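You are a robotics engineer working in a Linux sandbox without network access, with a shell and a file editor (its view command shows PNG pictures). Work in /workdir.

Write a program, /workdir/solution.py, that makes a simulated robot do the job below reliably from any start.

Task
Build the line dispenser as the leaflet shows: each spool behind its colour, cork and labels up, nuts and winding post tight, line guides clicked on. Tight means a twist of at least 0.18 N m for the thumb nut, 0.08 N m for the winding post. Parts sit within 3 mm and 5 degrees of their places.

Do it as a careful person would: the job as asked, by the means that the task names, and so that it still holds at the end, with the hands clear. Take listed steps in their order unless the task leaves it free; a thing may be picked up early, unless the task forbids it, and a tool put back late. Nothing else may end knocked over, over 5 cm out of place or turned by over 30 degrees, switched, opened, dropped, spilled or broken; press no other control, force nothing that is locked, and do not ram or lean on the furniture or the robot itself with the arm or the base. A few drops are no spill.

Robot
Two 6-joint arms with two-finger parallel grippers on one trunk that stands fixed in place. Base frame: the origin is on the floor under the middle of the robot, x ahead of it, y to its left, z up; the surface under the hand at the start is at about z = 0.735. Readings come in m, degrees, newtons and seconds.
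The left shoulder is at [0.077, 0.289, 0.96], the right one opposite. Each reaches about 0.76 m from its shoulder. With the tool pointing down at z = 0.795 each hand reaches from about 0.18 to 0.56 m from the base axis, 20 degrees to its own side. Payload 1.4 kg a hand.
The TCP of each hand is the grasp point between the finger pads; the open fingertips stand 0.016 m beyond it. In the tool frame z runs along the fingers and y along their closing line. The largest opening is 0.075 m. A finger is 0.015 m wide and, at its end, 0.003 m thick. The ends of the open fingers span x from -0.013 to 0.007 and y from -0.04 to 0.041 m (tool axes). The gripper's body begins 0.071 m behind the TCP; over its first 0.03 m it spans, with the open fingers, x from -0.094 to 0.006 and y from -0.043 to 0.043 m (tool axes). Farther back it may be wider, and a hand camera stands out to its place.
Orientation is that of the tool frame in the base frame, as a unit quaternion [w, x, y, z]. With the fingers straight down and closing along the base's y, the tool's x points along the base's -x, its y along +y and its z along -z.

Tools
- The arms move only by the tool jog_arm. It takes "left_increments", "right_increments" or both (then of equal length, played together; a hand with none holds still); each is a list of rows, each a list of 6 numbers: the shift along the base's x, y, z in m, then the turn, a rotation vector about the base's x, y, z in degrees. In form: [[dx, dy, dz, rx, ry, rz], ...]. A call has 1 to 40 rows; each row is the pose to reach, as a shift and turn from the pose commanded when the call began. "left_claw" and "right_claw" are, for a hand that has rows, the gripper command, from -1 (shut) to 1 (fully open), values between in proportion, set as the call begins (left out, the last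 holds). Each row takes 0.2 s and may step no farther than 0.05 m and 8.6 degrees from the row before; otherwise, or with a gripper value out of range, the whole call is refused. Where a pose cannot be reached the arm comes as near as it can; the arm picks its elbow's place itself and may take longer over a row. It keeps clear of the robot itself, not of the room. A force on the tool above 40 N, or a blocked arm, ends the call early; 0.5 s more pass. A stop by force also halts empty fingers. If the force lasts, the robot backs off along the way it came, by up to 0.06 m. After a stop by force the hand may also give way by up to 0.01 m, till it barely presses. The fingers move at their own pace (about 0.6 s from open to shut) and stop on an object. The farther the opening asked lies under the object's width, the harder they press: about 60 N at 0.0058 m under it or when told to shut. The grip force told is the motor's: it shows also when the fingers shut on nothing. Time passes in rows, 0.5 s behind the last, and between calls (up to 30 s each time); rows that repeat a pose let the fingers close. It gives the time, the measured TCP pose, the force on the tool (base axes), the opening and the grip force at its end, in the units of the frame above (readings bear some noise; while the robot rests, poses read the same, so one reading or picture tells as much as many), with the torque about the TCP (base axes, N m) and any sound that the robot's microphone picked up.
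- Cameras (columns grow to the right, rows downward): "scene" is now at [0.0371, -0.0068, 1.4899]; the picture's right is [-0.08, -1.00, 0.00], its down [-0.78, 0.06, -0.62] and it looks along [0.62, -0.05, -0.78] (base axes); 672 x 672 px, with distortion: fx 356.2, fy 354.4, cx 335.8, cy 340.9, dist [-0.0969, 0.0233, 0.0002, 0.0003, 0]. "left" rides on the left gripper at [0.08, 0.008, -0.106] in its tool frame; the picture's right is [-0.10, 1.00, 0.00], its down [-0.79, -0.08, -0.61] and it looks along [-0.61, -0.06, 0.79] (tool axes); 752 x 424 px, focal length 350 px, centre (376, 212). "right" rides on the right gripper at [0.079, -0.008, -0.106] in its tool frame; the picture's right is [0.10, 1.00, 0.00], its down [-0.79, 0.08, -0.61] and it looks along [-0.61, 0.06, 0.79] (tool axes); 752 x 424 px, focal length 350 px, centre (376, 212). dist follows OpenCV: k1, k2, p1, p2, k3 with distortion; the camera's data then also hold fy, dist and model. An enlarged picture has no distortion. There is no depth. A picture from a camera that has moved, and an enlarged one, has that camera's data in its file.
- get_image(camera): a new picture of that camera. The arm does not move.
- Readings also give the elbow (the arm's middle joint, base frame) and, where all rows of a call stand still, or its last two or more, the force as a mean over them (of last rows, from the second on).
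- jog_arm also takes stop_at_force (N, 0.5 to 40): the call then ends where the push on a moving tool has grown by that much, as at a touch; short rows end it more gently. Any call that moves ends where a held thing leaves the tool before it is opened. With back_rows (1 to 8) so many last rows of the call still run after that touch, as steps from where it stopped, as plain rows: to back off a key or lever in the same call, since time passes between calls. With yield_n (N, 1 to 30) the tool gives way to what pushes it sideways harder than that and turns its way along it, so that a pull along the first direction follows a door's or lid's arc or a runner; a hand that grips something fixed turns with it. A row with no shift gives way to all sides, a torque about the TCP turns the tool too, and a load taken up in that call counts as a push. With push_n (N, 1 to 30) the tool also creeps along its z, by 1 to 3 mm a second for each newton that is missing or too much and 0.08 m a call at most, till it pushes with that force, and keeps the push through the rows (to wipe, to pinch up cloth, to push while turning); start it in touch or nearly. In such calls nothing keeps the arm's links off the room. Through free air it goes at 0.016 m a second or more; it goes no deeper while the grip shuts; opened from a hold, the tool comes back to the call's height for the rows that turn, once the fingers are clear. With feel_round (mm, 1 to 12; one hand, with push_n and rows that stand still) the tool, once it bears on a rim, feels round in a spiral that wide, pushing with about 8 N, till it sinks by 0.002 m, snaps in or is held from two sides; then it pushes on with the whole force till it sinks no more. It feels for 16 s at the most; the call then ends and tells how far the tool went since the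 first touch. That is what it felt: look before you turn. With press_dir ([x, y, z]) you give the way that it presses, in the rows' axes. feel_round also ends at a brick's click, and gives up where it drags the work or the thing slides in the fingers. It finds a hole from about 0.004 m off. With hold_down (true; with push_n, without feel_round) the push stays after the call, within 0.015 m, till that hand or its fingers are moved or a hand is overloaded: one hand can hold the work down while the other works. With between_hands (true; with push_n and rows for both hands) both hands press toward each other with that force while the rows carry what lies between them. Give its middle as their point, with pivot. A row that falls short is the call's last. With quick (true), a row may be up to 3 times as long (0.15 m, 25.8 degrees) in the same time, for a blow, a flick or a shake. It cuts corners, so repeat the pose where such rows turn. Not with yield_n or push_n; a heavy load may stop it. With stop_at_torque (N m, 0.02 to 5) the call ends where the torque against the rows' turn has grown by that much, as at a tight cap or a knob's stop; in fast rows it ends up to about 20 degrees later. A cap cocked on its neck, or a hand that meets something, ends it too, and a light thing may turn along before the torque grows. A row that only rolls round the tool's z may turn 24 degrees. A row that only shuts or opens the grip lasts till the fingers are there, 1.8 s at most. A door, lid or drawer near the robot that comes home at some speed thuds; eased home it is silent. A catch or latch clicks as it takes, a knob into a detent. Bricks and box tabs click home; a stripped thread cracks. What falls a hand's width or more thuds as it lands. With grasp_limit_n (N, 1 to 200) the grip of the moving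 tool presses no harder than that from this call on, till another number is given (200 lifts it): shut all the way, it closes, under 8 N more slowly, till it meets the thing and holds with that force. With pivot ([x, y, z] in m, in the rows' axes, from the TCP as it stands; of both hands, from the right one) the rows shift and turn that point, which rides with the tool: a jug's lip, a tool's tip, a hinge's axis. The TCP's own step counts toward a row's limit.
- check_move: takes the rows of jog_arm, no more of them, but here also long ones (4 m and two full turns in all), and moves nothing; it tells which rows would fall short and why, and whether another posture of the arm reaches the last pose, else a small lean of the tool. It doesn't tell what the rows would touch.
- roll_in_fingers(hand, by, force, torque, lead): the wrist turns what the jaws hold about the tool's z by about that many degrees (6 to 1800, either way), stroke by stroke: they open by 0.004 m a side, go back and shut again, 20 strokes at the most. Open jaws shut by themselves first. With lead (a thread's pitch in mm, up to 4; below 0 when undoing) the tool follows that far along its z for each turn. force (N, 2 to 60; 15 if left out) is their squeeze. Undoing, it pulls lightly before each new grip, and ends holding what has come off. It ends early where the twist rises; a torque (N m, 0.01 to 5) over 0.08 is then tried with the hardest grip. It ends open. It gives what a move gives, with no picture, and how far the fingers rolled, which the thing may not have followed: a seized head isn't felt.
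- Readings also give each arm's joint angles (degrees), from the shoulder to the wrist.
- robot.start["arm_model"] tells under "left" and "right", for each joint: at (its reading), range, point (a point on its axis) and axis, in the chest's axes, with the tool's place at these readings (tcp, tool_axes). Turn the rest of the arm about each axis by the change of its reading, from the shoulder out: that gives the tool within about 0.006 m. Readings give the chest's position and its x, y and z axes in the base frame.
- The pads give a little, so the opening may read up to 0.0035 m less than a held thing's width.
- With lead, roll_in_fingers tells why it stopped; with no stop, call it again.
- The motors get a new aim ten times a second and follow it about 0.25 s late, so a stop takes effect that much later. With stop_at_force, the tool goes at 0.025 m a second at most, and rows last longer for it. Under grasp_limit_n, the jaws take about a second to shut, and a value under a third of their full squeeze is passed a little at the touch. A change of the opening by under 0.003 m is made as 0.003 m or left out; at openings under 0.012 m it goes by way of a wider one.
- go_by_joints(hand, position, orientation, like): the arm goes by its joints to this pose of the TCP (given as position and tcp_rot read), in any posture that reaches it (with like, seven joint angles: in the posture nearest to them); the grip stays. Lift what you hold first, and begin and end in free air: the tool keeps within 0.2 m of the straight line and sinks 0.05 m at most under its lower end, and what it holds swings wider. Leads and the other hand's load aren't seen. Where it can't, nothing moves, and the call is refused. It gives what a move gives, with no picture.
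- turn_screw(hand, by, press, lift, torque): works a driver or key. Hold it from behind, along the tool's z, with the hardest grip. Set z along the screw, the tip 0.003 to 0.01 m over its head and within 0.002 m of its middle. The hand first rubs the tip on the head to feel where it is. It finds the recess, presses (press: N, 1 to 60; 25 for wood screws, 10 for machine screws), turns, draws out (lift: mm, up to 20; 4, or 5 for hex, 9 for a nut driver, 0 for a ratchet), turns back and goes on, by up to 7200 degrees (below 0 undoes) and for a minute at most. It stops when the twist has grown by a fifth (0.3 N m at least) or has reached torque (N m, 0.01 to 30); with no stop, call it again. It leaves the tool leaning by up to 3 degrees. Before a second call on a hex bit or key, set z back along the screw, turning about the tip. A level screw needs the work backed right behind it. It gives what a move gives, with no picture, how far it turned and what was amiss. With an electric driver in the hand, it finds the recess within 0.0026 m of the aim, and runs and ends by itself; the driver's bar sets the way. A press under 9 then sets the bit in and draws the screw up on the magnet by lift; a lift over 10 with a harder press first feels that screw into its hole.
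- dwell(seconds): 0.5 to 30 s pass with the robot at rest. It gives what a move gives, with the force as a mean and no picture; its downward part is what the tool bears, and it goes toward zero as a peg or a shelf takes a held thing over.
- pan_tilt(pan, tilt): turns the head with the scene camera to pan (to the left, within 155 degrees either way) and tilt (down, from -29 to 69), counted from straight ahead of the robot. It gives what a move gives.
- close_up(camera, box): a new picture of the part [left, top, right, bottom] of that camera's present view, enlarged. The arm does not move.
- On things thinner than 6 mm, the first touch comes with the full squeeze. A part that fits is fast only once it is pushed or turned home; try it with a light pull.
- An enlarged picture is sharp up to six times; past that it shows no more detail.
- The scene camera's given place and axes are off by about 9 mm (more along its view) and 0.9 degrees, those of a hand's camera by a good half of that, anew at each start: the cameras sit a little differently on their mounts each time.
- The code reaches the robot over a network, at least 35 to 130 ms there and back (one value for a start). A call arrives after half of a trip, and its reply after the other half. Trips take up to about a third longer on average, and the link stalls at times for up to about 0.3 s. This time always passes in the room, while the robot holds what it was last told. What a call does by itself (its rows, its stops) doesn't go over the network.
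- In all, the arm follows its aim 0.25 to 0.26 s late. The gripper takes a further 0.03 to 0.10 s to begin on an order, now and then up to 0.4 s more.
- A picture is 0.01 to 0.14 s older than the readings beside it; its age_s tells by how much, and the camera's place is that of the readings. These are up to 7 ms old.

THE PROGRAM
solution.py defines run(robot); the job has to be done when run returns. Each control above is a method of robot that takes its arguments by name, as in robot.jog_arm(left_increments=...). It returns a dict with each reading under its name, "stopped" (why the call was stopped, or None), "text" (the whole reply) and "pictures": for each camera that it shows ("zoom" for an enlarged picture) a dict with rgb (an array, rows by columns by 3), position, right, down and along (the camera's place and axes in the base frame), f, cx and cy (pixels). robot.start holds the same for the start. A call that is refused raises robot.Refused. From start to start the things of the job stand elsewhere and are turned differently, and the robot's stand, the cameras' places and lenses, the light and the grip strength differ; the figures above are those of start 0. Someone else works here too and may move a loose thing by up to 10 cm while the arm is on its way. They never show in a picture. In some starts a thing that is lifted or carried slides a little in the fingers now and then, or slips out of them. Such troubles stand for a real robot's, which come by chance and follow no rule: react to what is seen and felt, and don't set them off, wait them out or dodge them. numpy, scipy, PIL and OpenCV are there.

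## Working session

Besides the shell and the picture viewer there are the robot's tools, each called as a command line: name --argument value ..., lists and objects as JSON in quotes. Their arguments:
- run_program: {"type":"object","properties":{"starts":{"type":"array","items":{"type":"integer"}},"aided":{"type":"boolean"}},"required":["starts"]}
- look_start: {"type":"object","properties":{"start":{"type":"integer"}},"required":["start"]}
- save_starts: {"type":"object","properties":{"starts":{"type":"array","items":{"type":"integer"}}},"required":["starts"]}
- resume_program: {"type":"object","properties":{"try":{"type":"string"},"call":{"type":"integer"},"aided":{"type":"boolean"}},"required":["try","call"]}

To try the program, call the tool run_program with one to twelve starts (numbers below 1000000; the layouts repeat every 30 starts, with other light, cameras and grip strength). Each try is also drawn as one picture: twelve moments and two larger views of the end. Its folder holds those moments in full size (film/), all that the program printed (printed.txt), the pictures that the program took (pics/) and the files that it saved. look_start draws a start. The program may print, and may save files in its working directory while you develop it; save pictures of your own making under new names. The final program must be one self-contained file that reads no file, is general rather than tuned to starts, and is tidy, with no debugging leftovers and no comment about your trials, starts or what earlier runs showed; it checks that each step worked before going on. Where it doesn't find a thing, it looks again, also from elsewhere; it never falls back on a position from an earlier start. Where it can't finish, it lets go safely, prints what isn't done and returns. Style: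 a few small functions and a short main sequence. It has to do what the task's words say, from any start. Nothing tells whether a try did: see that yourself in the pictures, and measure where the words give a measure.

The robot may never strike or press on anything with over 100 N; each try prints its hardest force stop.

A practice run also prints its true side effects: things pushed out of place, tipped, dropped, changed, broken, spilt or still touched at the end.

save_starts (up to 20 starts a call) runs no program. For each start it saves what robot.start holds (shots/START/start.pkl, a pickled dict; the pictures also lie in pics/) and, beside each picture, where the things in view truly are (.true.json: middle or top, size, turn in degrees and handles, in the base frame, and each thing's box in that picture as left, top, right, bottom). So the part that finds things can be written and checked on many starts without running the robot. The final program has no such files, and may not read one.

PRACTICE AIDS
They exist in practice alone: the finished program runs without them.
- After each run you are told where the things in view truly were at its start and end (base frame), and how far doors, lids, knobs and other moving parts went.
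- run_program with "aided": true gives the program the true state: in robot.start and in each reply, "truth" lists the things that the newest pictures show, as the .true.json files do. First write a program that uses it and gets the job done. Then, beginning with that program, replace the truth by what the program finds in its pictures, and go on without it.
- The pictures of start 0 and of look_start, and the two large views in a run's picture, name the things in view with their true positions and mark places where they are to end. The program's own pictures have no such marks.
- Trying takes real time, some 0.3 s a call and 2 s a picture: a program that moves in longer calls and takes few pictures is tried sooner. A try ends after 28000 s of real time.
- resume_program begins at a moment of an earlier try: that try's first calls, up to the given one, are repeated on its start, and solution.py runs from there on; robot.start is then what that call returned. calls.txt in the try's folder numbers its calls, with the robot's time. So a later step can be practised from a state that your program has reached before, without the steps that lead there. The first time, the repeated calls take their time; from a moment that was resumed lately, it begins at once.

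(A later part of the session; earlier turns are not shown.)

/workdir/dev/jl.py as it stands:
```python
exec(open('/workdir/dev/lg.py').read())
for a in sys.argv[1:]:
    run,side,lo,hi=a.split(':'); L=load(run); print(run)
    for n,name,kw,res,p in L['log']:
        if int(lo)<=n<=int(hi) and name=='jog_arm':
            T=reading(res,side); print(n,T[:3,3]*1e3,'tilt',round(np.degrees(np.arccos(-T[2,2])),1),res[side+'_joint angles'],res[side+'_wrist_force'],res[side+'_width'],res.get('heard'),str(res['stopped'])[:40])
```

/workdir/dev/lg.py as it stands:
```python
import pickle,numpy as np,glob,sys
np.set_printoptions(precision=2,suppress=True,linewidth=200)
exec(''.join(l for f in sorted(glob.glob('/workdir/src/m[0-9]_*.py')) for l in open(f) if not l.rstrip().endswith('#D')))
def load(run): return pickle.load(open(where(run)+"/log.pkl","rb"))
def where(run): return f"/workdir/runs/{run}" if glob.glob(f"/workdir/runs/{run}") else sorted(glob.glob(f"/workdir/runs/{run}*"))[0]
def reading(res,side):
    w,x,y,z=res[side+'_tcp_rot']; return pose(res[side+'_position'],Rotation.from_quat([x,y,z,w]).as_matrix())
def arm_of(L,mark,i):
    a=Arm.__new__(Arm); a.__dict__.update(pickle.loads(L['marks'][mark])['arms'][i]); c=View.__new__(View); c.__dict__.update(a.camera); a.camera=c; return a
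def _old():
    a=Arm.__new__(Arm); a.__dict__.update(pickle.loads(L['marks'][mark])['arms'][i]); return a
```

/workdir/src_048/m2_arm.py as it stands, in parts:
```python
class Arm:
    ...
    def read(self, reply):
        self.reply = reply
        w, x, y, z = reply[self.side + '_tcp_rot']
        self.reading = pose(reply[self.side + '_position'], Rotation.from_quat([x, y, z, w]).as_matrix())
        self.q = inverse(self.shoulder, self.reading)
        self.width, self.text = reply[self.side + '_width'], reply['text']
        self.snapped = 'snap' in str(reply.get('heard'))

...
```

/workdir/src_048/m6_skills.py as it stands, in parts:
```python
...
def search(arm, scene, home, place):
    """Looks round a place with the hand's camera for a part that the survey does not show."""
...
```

```bash
cd /workdir; grep -v '#D$' src/m4_survey.py
```

```text
# ---------------------------------------------------------------- the survey

# For each sort of part: its class of colour, its tint, and how far the tint may be off.
LOOKS = {('disc', ''): ('brown', (-.25, .42, .5), (.35, .1, .14)),
         ('spool', 'blue'): ('blue', (-.75, -.3, -.46), (.5, .2, .2)),
         ('spool', 'yellow'): ('yellow', (-.5, .28, 1.1), (.5, .12, .35)),
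         ('spool', 'brown'): ('brown', (-.95, .42, .3), (.45, .14, .15)),
         ('nut', ''): ('yellow', (-.5, .37, .95), (.55, .12, .25)),
         ('guide', ''): ('black', (-1.25, .13, .09), (.4, .12, .12)),
         ('post', ''): ('pale', (0, .15, .16), (.35, .07, .08))}
CELL = .004
FIELD = grid(np.arange(.1, 1, CELL), np.arange(-.9, .9, CELL), [TABLE]).reshape(225, -1, 3)


def panorama(robot, correction):
    """One view of the whole table, joined from two enlarged pictures."""
    left, right = (robot.close_up(camera='scene', box=box)['pictures']['zoom']
                   for box in ([40, 150, 360, 470], [312, 150, 632, 470]))
    scale, (height, width) = left['f'] / right['f'], left['rgb'].shape[:2]
    shift = [left[k] - scale * right[k] for k in ('cx', 'cy')]
    rgb = cv2.warpAffine(right['rgb'], np.c_[scale * np.eye(2), shift], (int(shift[0] + scale * width), height),
                         borderMode=cv2.BORDER_REPLICATE)
    rgb[:, :width] = left['rgb']
    return View(dict(left, rgb=rgb), correction)


def without_specks(mask, size):
    disc = cv2.getStructuringElement(cv2.MORPH_ELLIPSE, (int(size / CELL) | 1,) * 2)
    return cv2.morphologyEx(np.uint8(mask), cv2.MORPH_OPEN, disc) > 0


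def table_top(view):
    """The cells of FIELD that lie on the table, and those of them that show it bare."""
    bare = view.classes(FIELD)['table']
    broad = without_specks(bare, .03)
    columns = np.flatnonzero(broad[FIELD[:, 0, 0] > .45].mean(0) > .2)
    if len(columns) < 50:
        raise Miss('the table is not to be seen')
    rows = np.flatnonzero(broad[:, columns].mean(1) > .4)
    top = np.zeros_like(bare)
    top[rows[0]:rows[-1], columns[0]:columns[-1]] = True
    return top, top & bare


def off_base(base, points):
    """How far the points lie beside the base; below zero over it."""
    return np.max(abs(apply(inv(base), points)[..., :2]) - BASE_HALF, -1)


def resting(base, point, yaw=0, overhang=0):
    """The pose under this point on the base or, farther beside that than overhang, on the table."""
    return upright([*point[:2], BASE_TOP if off_base(base, point) < overhang else TABLE], yaw)


def likeness(view, part, score, lenient=False):
    """The score of a part's outline, less what its colour speaks against it."""
    sort, lies = sort_of(part), part.kind in FALLS
    _, tint, spread = LOOKS[sort]
    leeway = 1 + 5 * lies if sort[0] == 'disc' else 1 + (lies or lenient)          # a disc is steel below
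    return score - .08 * np.sum(((tint_of(view, part.kind, part.pose) - tint) / spread / leeway) ** 2)


def how_it_lies(wide, close, sort, place):
    """The part of this sort that two views show near a place, whichever way it lies; or None."""
    rough, found = [], []
    for kind in [sort[0]] + [name for name, fall in FALLS.items() if fall.kind == sort[0]]:
        for sector in (0,) if kind in ROUND else range(0, 360, 96):
            T = match_part(wide, kind, place, .028, range(sector, sector + 96, 12), .002)[1]
            T = match_part(wide, kind, T, .002, (-4, 0, 4))[1]
            rough.append((evidence(wide, kind, T), kind, T))
    for _, kind, T in sorted(rough, key=lambda entry: -entry[0])[:28]:
        T = match_part(close, kind, T, .003, range(-6, 7, 3), .0006)[1]
        T = fit(close, kind, T, [.003, .003, .005, .1, .1, .1], (8, 5, 3))[0]
        foot, part = T @ lie(kind), Part(kind, sort[1], T)
        weight = max(0, evidence(close, kind, T)) * likeness(close, part, 1, lenient=True) * (1 - norm(T[:2, 2]) / 4)
        faced = unit(apply(inv(foot), close.eye))[2]
        if sort[0] in FACED and shows_top(close, sort[0], foot) != (faced > 0):
            weight *= 1 - abs(faced) * (.2 if sort[0] == 'nut' else .55)
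        found.append((weight * (1 if kind in FALLS else 1.15), part))
    weight, part = max(found, key=lambda entry: entry[0])
    score = likeness(close, part, match_part(close, part.kind, part.pose, 0)[0], lenient=True)
    foot = part.pose @ lie(part.kind)
    if abs(foot[2, 2]) > .975:
        part = Part(fallen(sort[0], 180 * (foot[2, 2] < 0)), sort[1], upright(foot[:3, 3], heading(foot[:3, 0])))
    return part if score > .45 and weight > 8 else None


def sightings(view, base, top, sorts):
    """Everything on the table or the base that looks like a standing part of these sorts, the likeliest first."""
    found, steps = [], np.arange(-.02, .021, .004)
    within_reach = np.min(norm((FIELD[:, :, None] - SHOULDERS)[..., :2], axis=-1), -1) < .765
    for tile in FIELD[::10, ::10][(top & within_reach)[::10, ::10]]:
        tile = resting(base, tile)[:3, 3]
        for kind, colour in sorts:
            around = grid(steps, steps, [KINDS[kind].height * .6]) + tile
            if view.classes(around)[LOOKS[kind, colour][0]].sum() >= 4:
                T = match_part(view, kind, pose(tile), .02, range(0, 180, 30), .002)[1]
                score, T = match_part(view, kind, T, .003, range(-20, 21, 5))
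                part = Part(kind, colour, T)
                found.append((likeness(view, part, score) - .15 * (off_base(base, T[:3, 3]) < .01), part))
    return sorted(found, key=lambda entry: -entry[0])


class Memory:
    """What has been found out so far.

    mounted: the homes that are filled. examined: loose parts as seen from close by. false: places where none was.
    suspect: parts that may have fallen over. orderly: for each sort, the survey's colours when none had.
    """

    def __init__(self):
        self.mounted, self.examined, self.false, self.suspect, self.orderly = [], [], [], [], {}

    def forget(self, part):
        self.examined = [other for other in self.examined if not same(part, other)]

    def trust(self, sort):
        self.suspect = [part for part in self.suspect if sort_of(part) != sort]

    def reconsider(self):
        """Has everything examined anew, in case a wrong finding is what stands in the way."""
        self.suspect, self.examined, self.false = self.suspect + self.examined, [], []


class Scene:
    """Where the base and the loose parts are, and how much room there is on the table.

    leads: where parts may lie that have to be examined.
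    whim: by how much chance may sway the choice of a hold, so that a failed move isn't merely repeated.
    reserve: how much farther than needed the arm has to be able to reach.
    """

    def __init__(self, view, wanted, memory, whim):
        self.top, bare = table_top(view)
        score, self.base = match_base(view, pose([.48, 0, BASE_TOP]), .36, range(0, 360, 4))
        if score < .01:
            raise Miss('the base is not to be seen')
        self.memory, self.whim, self.parts, self.leads = memory, whim, list(memory.examined), []
        self.reserve = .007 + min(.03, .02 * whim) * np.random.random()
        self.right_edge = FIELD[self.top][:, 1].min()
        fixed = without_specks(self.top & ~bare & (off_base(self.base, FIELD) > .015), .085)
        self.clearing = CELL * (distance_transform_edt(self.top & ~fixed) - distance_transform_edt(fixed))
        missing, faint = self.add(view, wanted)
        for sort in dict.fromkeys(wanted):
            self.leads += self.doubts(view, sort, missing[sort])
        self.leads += [part for part in faint if missing[part[:2]]][:3]

    def is_new(self, view, part, others=()):
        known = self.fixtures() + self.parts + [other for other in self.memory.false if other[:2] == part[:2]]
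        return not any(same(part, other) or covers(view, part, other) for other in known + list(others))

    def add(self, view, wanted):
        """Adds the wanted parts that stand in this view. Returns those still missing, and faint sightings."""
        missing, faint = Counter(wanted) - Counter(map(sort_of, self.parts)), []
        for score, part in sightings(view, self.base, self.top, list(missing)):
            if score > .25 and missing[part[:2]] > 0 and self.is_new(view, part, faint):
                (self.parts if score > .4 else faint).append(part)
                missing[part[:2]] -= score > .4
        return missing, faint

    def doubts(self, view, sort, missing):
        """Where parts of this sort may lie fallen, from what has changed since they all stood."""
        memory, parts = self.memory, [part for part in self.parts if sort_of(part) == sort]
        change = np.float32(norm(view.tint - memory.orderly.get(sort, view.tint), axis=-1) > .12)
        suspect, leads = [part for part in memory.suspect if sort_of(part) == sort], []
        for part in parts if suspect else ():
            changed = np.any(sample(change, view.pixels(apply(part.pose, hull(part.kind) * .6))))
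            if (changed or among(part, suspect)) and not among(part, memory.examined):
                leads.append(part)
        if missing or suspect:
            leads += self.patches(view, sort, sample(change, view.pixels(FIELD + .01 * UP)) > .5, 0 if missing else .2)
        if not (missing or leads or any(part.kind in FALLS for part in parts)):
            memory.orderly[sort] = view.tint
            memory.trust(sort)
        return leads

    def patches(self, view, sort, mask, least=0):
        """Patches in this mask of FIELD that no known thing accounts for, those most like this sort first.

        least: the share of the sort's colour that they have to show.
        """
        shown = view.classes(FIELD + .01 * UP)
        coloured = shown[LOOKS[sort][0]] | shown['grey'] & (sort[0] == 'disc')
        mask = mask & ~shown['table'] & (distance_transform_edt(self.top) * CELL > .015)
        mask = cv2.morphologyEx(np.uint8(mask), cv2.MORPH_OPEN, np.ones((2, 2)))
        for part in self.fixtures() + self.parts:
            for height in (0, .5, 1) if part.kind != 'spindle' else ():
                middle = apply(part.pose, UP * height * KINDS[part.kind].height)
                off = norm(np.cross(unit(FIELD + .01 * UP - view.eye), middle - view.eye), axis=-1)
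                mask[off < KINDS[part.kind].width / 2 + .003] = 0
        count, labels = cv2.connectedComponents(mask)
        found = []
        for patch in (labels == label for label in range(1, count)):
            if 6 <= patch.sum() <= 400:
                part = Part(*sort, resting(self.base, FIELD[patch].mean(0)))
                found.append((np.sum(coloured[patch]) / (patch.sum() + 10), part))
        return [part for share, part in sorted(found, key=lambda entry: -entry[0])
                if share >= least and not among(part, self.memory.false)]

    def fixtures(self):
        """The spindles and what has been mounted so far."""
        spindles = [Part('spindle', colour, pose([x, SPINDLE_Y, 0])) for colour, x in SLOTS.items()]
        return [part._replace(pose=self.base @ part.pose) for part in spindles + self.memory.mounted]

    def room(self, points):
        """Distance from the table's edge and from large things that have to stay; below zero over those."""
        cells = np.int32((points - FIELD[0, 0])[..., :2] / CELL + .5)
        i, j = np.moveaxis(np.clip(cells, 0, np.array(FIELD.shape[:2]) - 1), -1, 0)
        return self.clearing[i, j]


def same(part, other):
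    return sort_of(part) == sort_of(other) and norm((part.pose - other.pose)[:2, 3]) < .022


def among(part, others):
    return any(same(part, other) for other in others)


def covers(view, part, other):
    """Whether the two are seen in the same place."""
    ways = [unit(apply(p.pose, UP * KINDS[p.kind].height / 2) - view.eye) for p in (part, other)]
    apart = norm(np.cross(*ways)) * norm(part.pose[:3, 3] - view.eye)
    return apart < .33 * (KINDS[part.kind].width + KINDS[other.kind].width)
```

```bash
cd /workdir; grep -v '#D$' src/m5_plan.py
```

```text
# ---------------------------------------------------------------- planning

# A move that could be made. blockers: loose parts in its way. zone: the points that it needs free.
Move = namedtuple('Move', 'cost skill details blockers zone')
# A way to hold a part: the hand's pose in the frame of the part, and the part's pose.
Hold = namedtuple('Hold', 'cost grip pose blockers zone')
UPRIGHT_REACH = .21, .445         # how near to its shoulder and how far a hand can work upright
TILTS = (0, 10, -10, -20, 20, 26, 32, 37, 42)
FLATTEST = 68                     # the tilt up to which only the fingertip touches what it draws along
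FINGER_END = np.array([[.007, 0, .016], [-.013, 0, .016]])
NOWHERE = np.zeros((0, 3))
TRAILING = .08          # the base turns about its middle as if its weight lay this far out


def cheapest(options):
    return min(filter(None, options), key=lambda option: option.cost, default=None)


@lru_cache
def gripper(opening):
    """Points on the fingers, the gripper's body, its camera and the wrist, in the tool frame."""
    fingers = [[x, side * (opening / 2 + y), .016 - .081 * t]
               for t in np.linspace(0, 1, 9) for side in (-1, 1) for y in (0, .003 + .023 * t)
               for x in np.linspace(-.013 - .081 * t, .007, int(3 + 8 * t))]
    heels = grid([-.094], (-opening / 2 - .01, opening / 2 + .01), [-.042])
    body = grid(np.linspace(-.094, .006, 9), np.linspace(-.043, .043, 8), (-.071, -.101))
    box = np.linspace(-1, 1, 5)
    camera = grid(box, box, box) * [.024, .03, .024] @ rot([0, 37, 0]) + [.08, 0, -.106]
    wrist = grid((-.03, .03), (-.03, .03)) - TCP
    return np.vstack([fingers, heels, body, camera, wrist])


def opening_for(kind):
    return min(.075, KINDS[kind].width + .02)


def girth(kind, grip):
    """How wide a part is between the pads."""
    return GUIDE_BODY[1] if kind == 'guide' and abs(grip[1, 1]) > .7 else KINDS[kind].width


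def grip_on(kind, tilt=0, yaw=0):
    """The hand's pose in the frame of a part that it holds between its pads."""
    R = facing(yaw, tilt)
    height = KINDS[kind].hold - min(FINGER_END @ R[2])
    contact = .014 if 'spool' in kind else .005 if 'disc' in kind else .008       # from the fingertips
    return pose((R @ [.002, 0, contact - .016]) * [1, 1, 0] + UP * height, R)


@lru_cache
def hull(kind):
    """Points round the rims of a part."""
    if kind in FALLS:
        return apply(lie(kind), hull(FALLS[kind].kind))
    profile = np.divide(PROFILES[kind], 1e3)
    return np.vstack([rot(UP * a) @ [radius, 0, z] for a in range(0, 360, 45) for radius, z in profile])


def tipping(kind, tilt, yaw, angle):
    """A grip for raising a part's end toward x by this angle, and the part's pose when it has been."""
    grip, tipped = grip_on(kind, tilt, yaw), pose(0, rot([0, -angle, 0]))
    tipped[2, 3] = -apply(tipped, hull(kind))[:, 2].min()
    lack = max(0, .003 - apply(tipped @ grip, FINGER_END)[:, 2].min())
    return pose(lack * tipped[2, :3] * [1, 1, 0]) @ grip, tipped


def headroom(points, parts):
    """By how much the points have to be raised to pass well over the table and over the parts near them."""
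    floor = np.full(len(points), TABLE + .03)
    for part in parts:
        width, height = KINDS[part.kind][:2]
        near = norm(points[:, :2] - part.pose[:2, 3], axis=1) < width / 2 + .02
        floor[near] = np.maximum(floor[near], part.pose[2, 3] + height + .02)
    return np.max(floor - points[:, 2])


def gaps(points, parts):
    """How near the points come to each part, from the side or from above."""
    sizes = np.reshape([KINDS[part.kind][:2] for part in parts], (-1, 2))
    d = points[:, None] - np.reshape([part.pose[:3, 3] for part in parts], (-1, 3))
    return np.maximum(norm(d[..., :2], axis=-1) - sizes[:, 0] / 2, d[..., 2] - sizes[:, 1]).min(0, initial=1)


def crowding(scene, points, own, fixed=None):
    """What it costs to have the gripper at these points, and the loose parts that are in its way."""
    if points[:, 0].min() < TRUNK:
        return np.inf, []
    points = points[points[:, 2] < .83]
    floor = np.where(off_base(scene.base, points) < .003, BASE_TOP, TABLE)
    floor[(scene.room(points) < .005) & (norm(points - own[:3, 3], axis=1) > .07)] = TABLE + .025
    fixed, loose = ([part for part in parts if norm(part.pose[:3, 3] - own[:3, 3]) > .002]
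                    for parts in (scene.fixtures() if fixed is None else fixed, scene.parts))
    near_fixed, near_loose = gaps(points, fixed), gaps(points, loose)
    if np.any(points[:, 2] < floor) or np.any(near_fixed < .001):
        return np.inf, []
    blockers = [part for part, gap in zip(loose, near_loose) if gap < .004]
    return np.sum(np.clip(1 - np.r_[near_fixed, near_loose] / .015, 0, 1)) + 3 * len(blockers), blockers


def best_hold(arm, scene, kind, T, grip, pin=False, free=False):
    """The best of the ways in which the hand can be round a part at T, loose or on its pin, or None.

    With free, the part may be turned any way.
    """
    azimuth, size, across = arm.azimuth(T), KINDS[kind], heading(-grip[:3, 0])
    shape = gripper(girth(kind, grip) + .008 if pin else opening_for(kind))
    margin = pose(rot(UP * azimuth) @ [scene.reserve, 0, max(.03, size.pin - size.seat + .006 if pin else 0)])
    yaws = azimuth - across + np.array([0, 20, -20, 40, -40, 65, -65, 90, -90]) if free or kind in ROUND \
        else heading(T[:3, 0]) + np.array([0, 180] if kind == 'guide' else [0])
    holds = []
    for yaw in yaws:
        hand = upright(T[:3, 3], yaw) @ grip
        slack = arm.slack(margin @ hand)
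        if slack > 0 and arm.slack(hand) > 0:
            points = apply(hand, shape)
            cost, blockers = crowding(scene, points, T)
            if norm(points[:, :2] - arm.other.hand[:2, 3], axis=1).min() < .125:
                continue
            cost += 4 * np.arccos(min(1, -grip[2, 2])) + abs(wrap(yaw + across - azimuth)) / 150 \
                + max(0, 1 - slack / 8) + scene.whim * np.random.random()
            if cost < np.inf:
                holds.append(Hold(cost, grip, upright(T[:3, 3], yaw), blockers, points[points[:, 2] < .8]))
    return cheapest(holds)


def holds_on(arms, scene, part, tilts):
    """Every arm and manner of grip that can take the part, with the best hold of that manner."""
    for arm in arms:
        for tilt in tilts:
            for across in (0,) if part.kind in ROUND else (0, 90) if part.kind == 'guide' else (0, 180):
                hold = best_hold(arm, scene, part.kind, part.pose, grip_on(part.kind, tilt, across))
                if hold:
                    yield arm, hold


def plan_mounting(arms, scene, part, home):
    """Taking the part straight to its home, which is given in the frame of the base."""
    moves = []
    for arm, source in holds_on(arms, scene, part, (0, 5, 10, 15)):
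        target = best_hold(arm, scene, part.kind, scene.base @ home.pose, source.grip, pin=True)
        if target:
            moves.append(Move(source.cost + target.cost, mount,
                              (arm, part._replace(pose=source.pose), source.grip,
                               home._replace(pose=inv(scene.base) @ target.pose)),
                              source.blockers + target.blockers, np.vstack([source.zone, target.zone])))
    return cheapest(moves)


def free_spots(scene, part, zone):
    """Places on the bare table for the part, those that are near it, roomy and handy for an arm first."""
    spots = FIELD[::5, ::5].reshape(-1, 3)
    reach = norm((spots[:, None] - SHOULDERS)[..., :2], axis=-1).min(1)
    taken = np.vstack([zone] + [other.pose[:3, 3] for other in scene.parts])
    room = np.min([scene.room(spots), off_base(scene.base, spots), spots[:, 0] - TRUNK - .02,
                   KDTree(taken[:, :2]).query(spots[:, :2])[0] - .02], 0)
    cost = norm(spots - part.pose[:3, 3], axis=1) + 6 * np.maximum(0, .065 - room) \
        + 3 * np.maximum(0, reach - .42) + 4 * np.maximum(0, TRUNK + .12 - spots[:, 0])
    order = np.argsort(cost)
    return spots[order[((room > KINDS[part.kind].width / 2 + .022) & (abs(reach - .36) < .12))[order]]]


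def plan_shifting(arms, scene, part, zone=NOWHERE, then=None):
    """Setting the part down outside the zone; with then, where that finds a move for it."""
    for arm, source in sorted(holds_on(arms, scene, part, TILTS), key=lambda entry: entry[1].cost)[:4]:
        for spot in free_spots(scene, part, zone):
            for turn in (0,) if part.kind in ROUND else (0, 45, -45, 90, -90, 180):
                T = upright(spot, arm.azimuth(pose(spot)) + turn)
                target = best_hold(arm, scene, part.kind, T, source.grip)
                if target and not target.blockers and (not then or then(part._replace(pose=target.pose))):
                    return Move(source.cost + 3, shift_part, (arm, part._replace(pose=source.pose), source.grip,
                                                              target.pose), source.blockers, source.zone)
    return None


def plan_righting(arms, scene, part):
    """Turning a fallen part upright, or an overturned one onto its rim; a few degrees it falls by itself."""
    tip, spots, moves = FALLS[part.kind].tip, free_spots(scene, part, NOWHERE)[::3], []
    needed = tip if tip <= 110 else tip - 90
    for arm, angle, sign in product(arms, (needed, needed - 7, needed - 14), (1, -1)):
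        for lean in {42, 36} if angle > 55 else {0, angle // 2, min(angle, 40)}:
            grip, tipped = tipping(part.kind, sign * lean, 180 * (sign > 0), angle)
            source = angle - lean < 56 and best_hold(arm, scene, part.kind, part.pose, grip)
            targets = (best_hold(arm, scene, part.kind, pose(spot), tipped @ grip, free=True) for spot in spots)
            target = source and next((hold for hold in targets if hold and not hold.blockers), None)
            if target:
                cost = source.cost + target.cost + (needed - angle) / 4 + 5 * norm((target.pose - part.pose)[:2, 3])
                moves.append(Move(cost + 10, turn_up, (arm, part._replace(pose=source.pose), grip,
                                                       target.pose @ tipped), source.blockers, source.zone))
    return cheapest(moves)


def rake_on(arm, part, tilt, roll):
    """The pose of the shut hand with its tip on the middle of a part's top."""
    R = facing(arm.azimuth(part.pose), tilt) @ rot(UP * roll)
    return pose(apply(part.pose, UP * KINDS[part.kind].height) - R @ [-.003, .005 * np.sin(np.radians(roll)), .015], R)


def plan_raking(arms, scene, part):
    """Drawing a part that can't be gripped with a fingertip: a far one nearer, a flat one toward more room."""
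    arm, at, moves = min(arms, key=lambda arm: arm.radius(part.pose)), part.pose[:3, 3], []
    if arm.radius(part.pose) > .6:
        pull = rot(UP * arm.azimuth(part.pose))[:, 0] * min(-.03, .615 - arm.radius(part.pose))
        tilts, rolls = range(FLATTEST, 47, -4), (90, -90)
    elif part.kind in ('guide', 'post'):
        return None
    else:
        others = [other for other in scene.fixtures() + scene.parts if norm(other.pose[:3, 3] - at) > .002]

        def room(pull):
            way = at + np.outer((.4, .7, 1), pull)
            walls = np.minimum(abs(scene.room(way)), abs(off_base(scene.base, way)))
            return np.minimum(walls, gaps(way, others).min(initial=.05)).sum() + scene.whim * np.random.random() / 100

        pull = max((rot(UP * a)[:, 0] * .035 for a in range(0, 360, 20)), key=room)
        tilts, rolls = (-15, 10, 30, 48), range(-100, 101, 25)
    for tilt, roll in product(tilts, rolls):
        hand = rake_on(arm, part, tilt, roll)
        points = np.vstack([apply(hand, gripper(.004)) + pull * t for t in (0, .33, .67, 1)])
        cost, blockers = crowding(scene, points, part.pose)
        cost += abs(tilt) / 15 + 8 + 20 * (arm.slack(pose(-.012 * unit(pull)) @ hand) < 0) * (FLATTEST - tilt)
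        if cost < np.inf:
            moves.append(Move(cost, rake, (arm, part, tilt, roll, pull), blockers, points[points[:, 2] < .8]))
    return cheapest(moves)


def awkwardness(base, margin=0):
    """How far the pins of the base lie from where a hand can work upright, and how many hand-overs it takes."""
    pins = apply(base, [(x, y, 0) for y in (PEG_Y, SPINDLE_Y) for x in SLOTS.values()] + [(*STUD, 0)])
    reach = norm((pins[:, None] - SHOULDERS)[..., :2], axis=-1)
    beyond = np.max([UPRIGHT_REACH[0] - reach.min(1), reach.min(1) - UPRIGHT_REACH[1], TRUNK + .11 - pins[:, 0]], 0)
    far = np.r_[reach[3:6, 0] - .5, reach[3:6, 0] - .5, reach[3:6, 1] - .5, reach[[0, 1, 2, 6], 1] - .46]
    return np.maximum(0, beyond + margin), np.clip(far / .04, 0, 1).sum()


def drawn(base, handle, d):
    """The pose of the base after its point handle has been drawn by the short way d."""
    lever = base[:3, :3] @ handle
    turn = np.degrees(np.cross(lever, d)[2] / (TRAILING ** 2 + lever[:2] @ lever[:2]))
    base = upright(0, turn) @ base
    return pose(apply(upright(0, -turn) @ base, handle) + d - base[:3, :3] @ handle, base[:3, :3])


def pulls(arm, scene, handle, hold, direction):
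    """The hauls, longer and longer, that draw the base by this handle in one direction."""
    rim = np.vstack([rectangle(-BASE_HALF, BASE_HALF, .03)[0], grid((-1, 1), (-1, 1)) * [*BASE_HALF, 0]])
    at, least_room = apply(inv(scene.base), handle.pose[:3, 3]), min(.025, scene.room(apply(scene.base, rim)).min())
    loose = [part for part in scene.parts if off_base(scene.base, part.pose[:3, 3]) > 0]
    feet = np.reshape([part.pose[:3, 3] for part in loose], (-1, 3))
    margins = np.minimum([KINDS[part.kind].width / 2 + .025 for part in loose], off_base(scene.base, feet) - .002)
    base, zone, blocked = scene.base, [hold.zone], np.zeros(len(loose), bool)
    for length in np.arange(.02, .37, .02):
        base = drawn(base, at, .02 * direction)
        T = pose(apply(base, at))
        hand = upright(T[:3, 3], heading(hold.pose[:3, 0]) + arm.azimuth(T) - arm.azimuth(hold.pose)) @ hold.grip
        points = apply(hand, gripper(opening_for(handle.kind)))
        nearest, points = points[:, 0].min(), points[points[:, 2] < .82]
        fixed = [part._replace(pose=base @ inv(scene.base) @ part.pose) for part in scene.fixtures()
                 if norm(part.pose[:2, 3] - handle.pose[:2, 3]) > .002]
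        if scene.room(apply(base, rim)).min() < least_room or arm.slack(hand) < 0 or nearest < TRUNK \
                or gaps(points, fixed).min() < .004:
            return
        blocked = blocked | (off_base(base, feet) < margins) | (gaps(points, loose) < .006)
        zone.append(apply(base, rim))
        beyond, handovers = awkwardness(base, .012)
        yield Move(100 * beyond.sum() + handovers / 2 + blocked.sum() + hold.cost / 2 + length * 3 + 1, haul,
                   (arm, handle._replace(pose=hold.pose), hold.grip, np.clip(length, .03, .11) * direction),
                   [part for part, hit in zip(loose, blocked) if hit], np.vstack(zone))


def plan_hauling(arms, scene):
    """Drawing the base to a handier place, or None where it lies well enough."""
    beyond, handovers = awkwardness(scene.base, .012)
    needed = beyond.max() > .02
    if not needed and (scene.memory.mounted or handovers < 5):
        return None
    handles = {part.colour: part for part in scene.fixtures() if part.kind in ('spindle', 'spool', 'nut')}
    moves = []
    for arm in arms:
        for handle in handles.values():
            hold = cheapest(hold for _, hold in holds_on([arm], scene, handle, TILTS[4:]))
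            for angle in range(80, 281, 10) if hold else ():        # pushed away, the base would dig in
                moves += pulls(arm, scene, handle, hold, rot(UP * (arm.azimuth(handle.pose) + angle))[:, 0])
    best = cheapest(moves)
    return best if best and best.cost < 100 * beyond.sum() + handovers / 2 + 2 * needed else None


def plan(arms, scene, home):
    """The next move toward having a part in this home."""
    def direct(part):
        return plan_righting(arms, scene, part) if part.kind in FALLS else plan_mounting(arms, scene, part, home)

    parts = [part for part in scene.parts if sort_of(part) == sort_of(home)]
    stuck = [part for part in parts if part.kind in FALLS and scene.whim > 1 + 8 * np.random.random()]
    move = plan_hauling(arms, scene) or cheapest(plan_raking(arms, scene, part) for part in stuck) \
        or cheapest(map(direct, parts)) \
        or cheapest(plan_shifting(arms, scene, part, then=direct) for part in parts) \
        or cheapest(plan_raking(arms, scene, part) for part in parts)
    zone = NOWHERE
    for _ in range(4):
        if not move or not move.blockers:
            break
        zone = np.vstack([zone, move.zone])
        move = cheapest(plan_shifting(arms, scene, part, zone) or plan_raking(arms, scene, part)
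                        for part in move.blockers)
    if not move or move.blockers:
        raise Miss('there is no way to get at it')
    return move


def homes():
    """Where the parts belong on the base, in the order of the leaflet."""
    rows = ('disc', SPINDLE_Y), ('spool', SPINDLE_Y), ('nut', SPINDLE_Y), ('guide', PEG_Y)
    return [Part(kind, colour, pose([x, y, KINDS[kind].seat])) for kind, y in rows for colour, x in SLOTS.items()] \
        + [Part('post', '', pose([*STUD, 0]))]
```

```bash
cd /workdir; python - <<'E'
import glob,re
for d in sorted(glob.glob('runs/048*')):
    out=[]
    for s in open(d+'/notes.txt').read().split('---- mark '):
        if 'MOVE tighten' not in s: continue
        k=re.search(r'MOVE tighten \w+ (\w+)',s)[1]
        st=re.findall(r'rolled (\S+) stops (\d)',s); sit=re.findall(r'sits \[ *\S+ +\S+ +([^\] ]+)',s)
        out.append(k[0]+':'+','.join(f"{float(a):.0f}{'*' if b!='0' else ''}" for a,b in st[-3:])+f' n{len(st)} z{sit[-1] if sit else ""}')
    print(d[-3:],' | '.join(out))
E
python dev/jl.py 048_start431:left:560:600 | cut -c1-170 | head -5
```

```text
431 n:184,13*,8* n13 z-0. | n:183,23*,7* n13 z-1.4 | n:184,22*,9* n13 z0.78 | p:180,90*,6* n7 z1.84
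432 n:186,25*,7* n13 z1.02 | n:185,28*,7* n13 z0.43 | n:185,41*,16* n13 z-0.75 | p:184,95*,8* n7 z3.34
433 n:184,10*,14* n13 z-0.79 | n:185,30*,6* n13 z-0.19 | n:183,31*,7* n13 z0.09 | p:181,91*,8* n7 z2.62
434 n:183,38*,13* n13 z0.58 | n:182,26*,34* n13 z0.06 | n:182,44*,17* n13 z0.25 | p:185,95*,10* n7 z-0.35
435 n:185,33*,5* n13 z-0.47 | n:184,29*,5* n13 z-0.28 | n:185,19*,21* n13 z-0.02 | p:182,90*,14* n7 z2.03
436 n:183,45*,19* n13 z-0.13 | n:182,38*,12* n13 z-0.19 | n:184,39*,13* n13 z0.44 | p:184,95*,5* n7 z2.81
437 n:182,30*,6* n13 z-1.13 | n:185,22*,25* n13 z-0.08 | n:184,11*,16* n13 z-2.72 | p:181,99*,7* n7 z3.55
438 n:183,21*,8* n13 z0.73 | n:183,42*,16* n13 z-0.04 | n:183,27*,7* n13 z1.03 | p:182,93*,12* n7 z0.66
439 n:186,27*,30* n13 z1.42 | n:184,42*,16* n13 z0.76 | n:183,31*,6* n14 z0.97 | p:182,95*,15* n7 z2.29
440 n:182,25*,35* n13 z-0.24 | n:187,47*,16* n13 z0.55 | n:182,25*,31* n13 z-0.53 | p:179,116*,15* n7 z2.09
441 n:180,8*,12* n13 z1.47 | n:182,25*,7* n13 z0.09 | n:183,28*,6* n13 z1.88 | p:185,95*,9* n7 z2.1
048_start431
560 [354.7 101.1 827.3] tilt 3.3 [25.3, 26.5, 0.0, 108.6, 44.7, 86.6, 86.7] [3.6, -2.5, -0.6] 0.0616 None None
561 [361.3 102.4 809.6] tilt 2.9 [25.2, 27.4, 0.0, 111.9, 38.8, 87.7, 93.4] [-1.2, 0.8, 1.2] 0.0616 None None
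562 [362.  102.1 809.2] tilt 3.2 [25.1, 27.5, 0.0, 112.0, 38.6, 87.6, 93.3] [-1.4, 0.2, 2.6] 0.027 None None
563 [357.9 102.8 806.5] tilt 3.6 [39.1, 27.9, 0.0, 110.7, 39.9, 86.8, -89.0] [-0.5, -2.5, 6.3] 0.027 None None
```

```bash
cd /workdir; ls runs/048_start431/film | head -20; md5sum solution.py; cp solution.py final_v1.py
```

```text
00_0s.png
01_63s.png
02_115s.png
03_195s.png
04_319s.png
05_496s.png
06_685s.png
07_900s.png
08_1110s.png
09_1365s.png
10_1683s.png
11_2036s.png
b18cd214c64e7ff17ce6d2a0b0f2b0b1  solution.py
```

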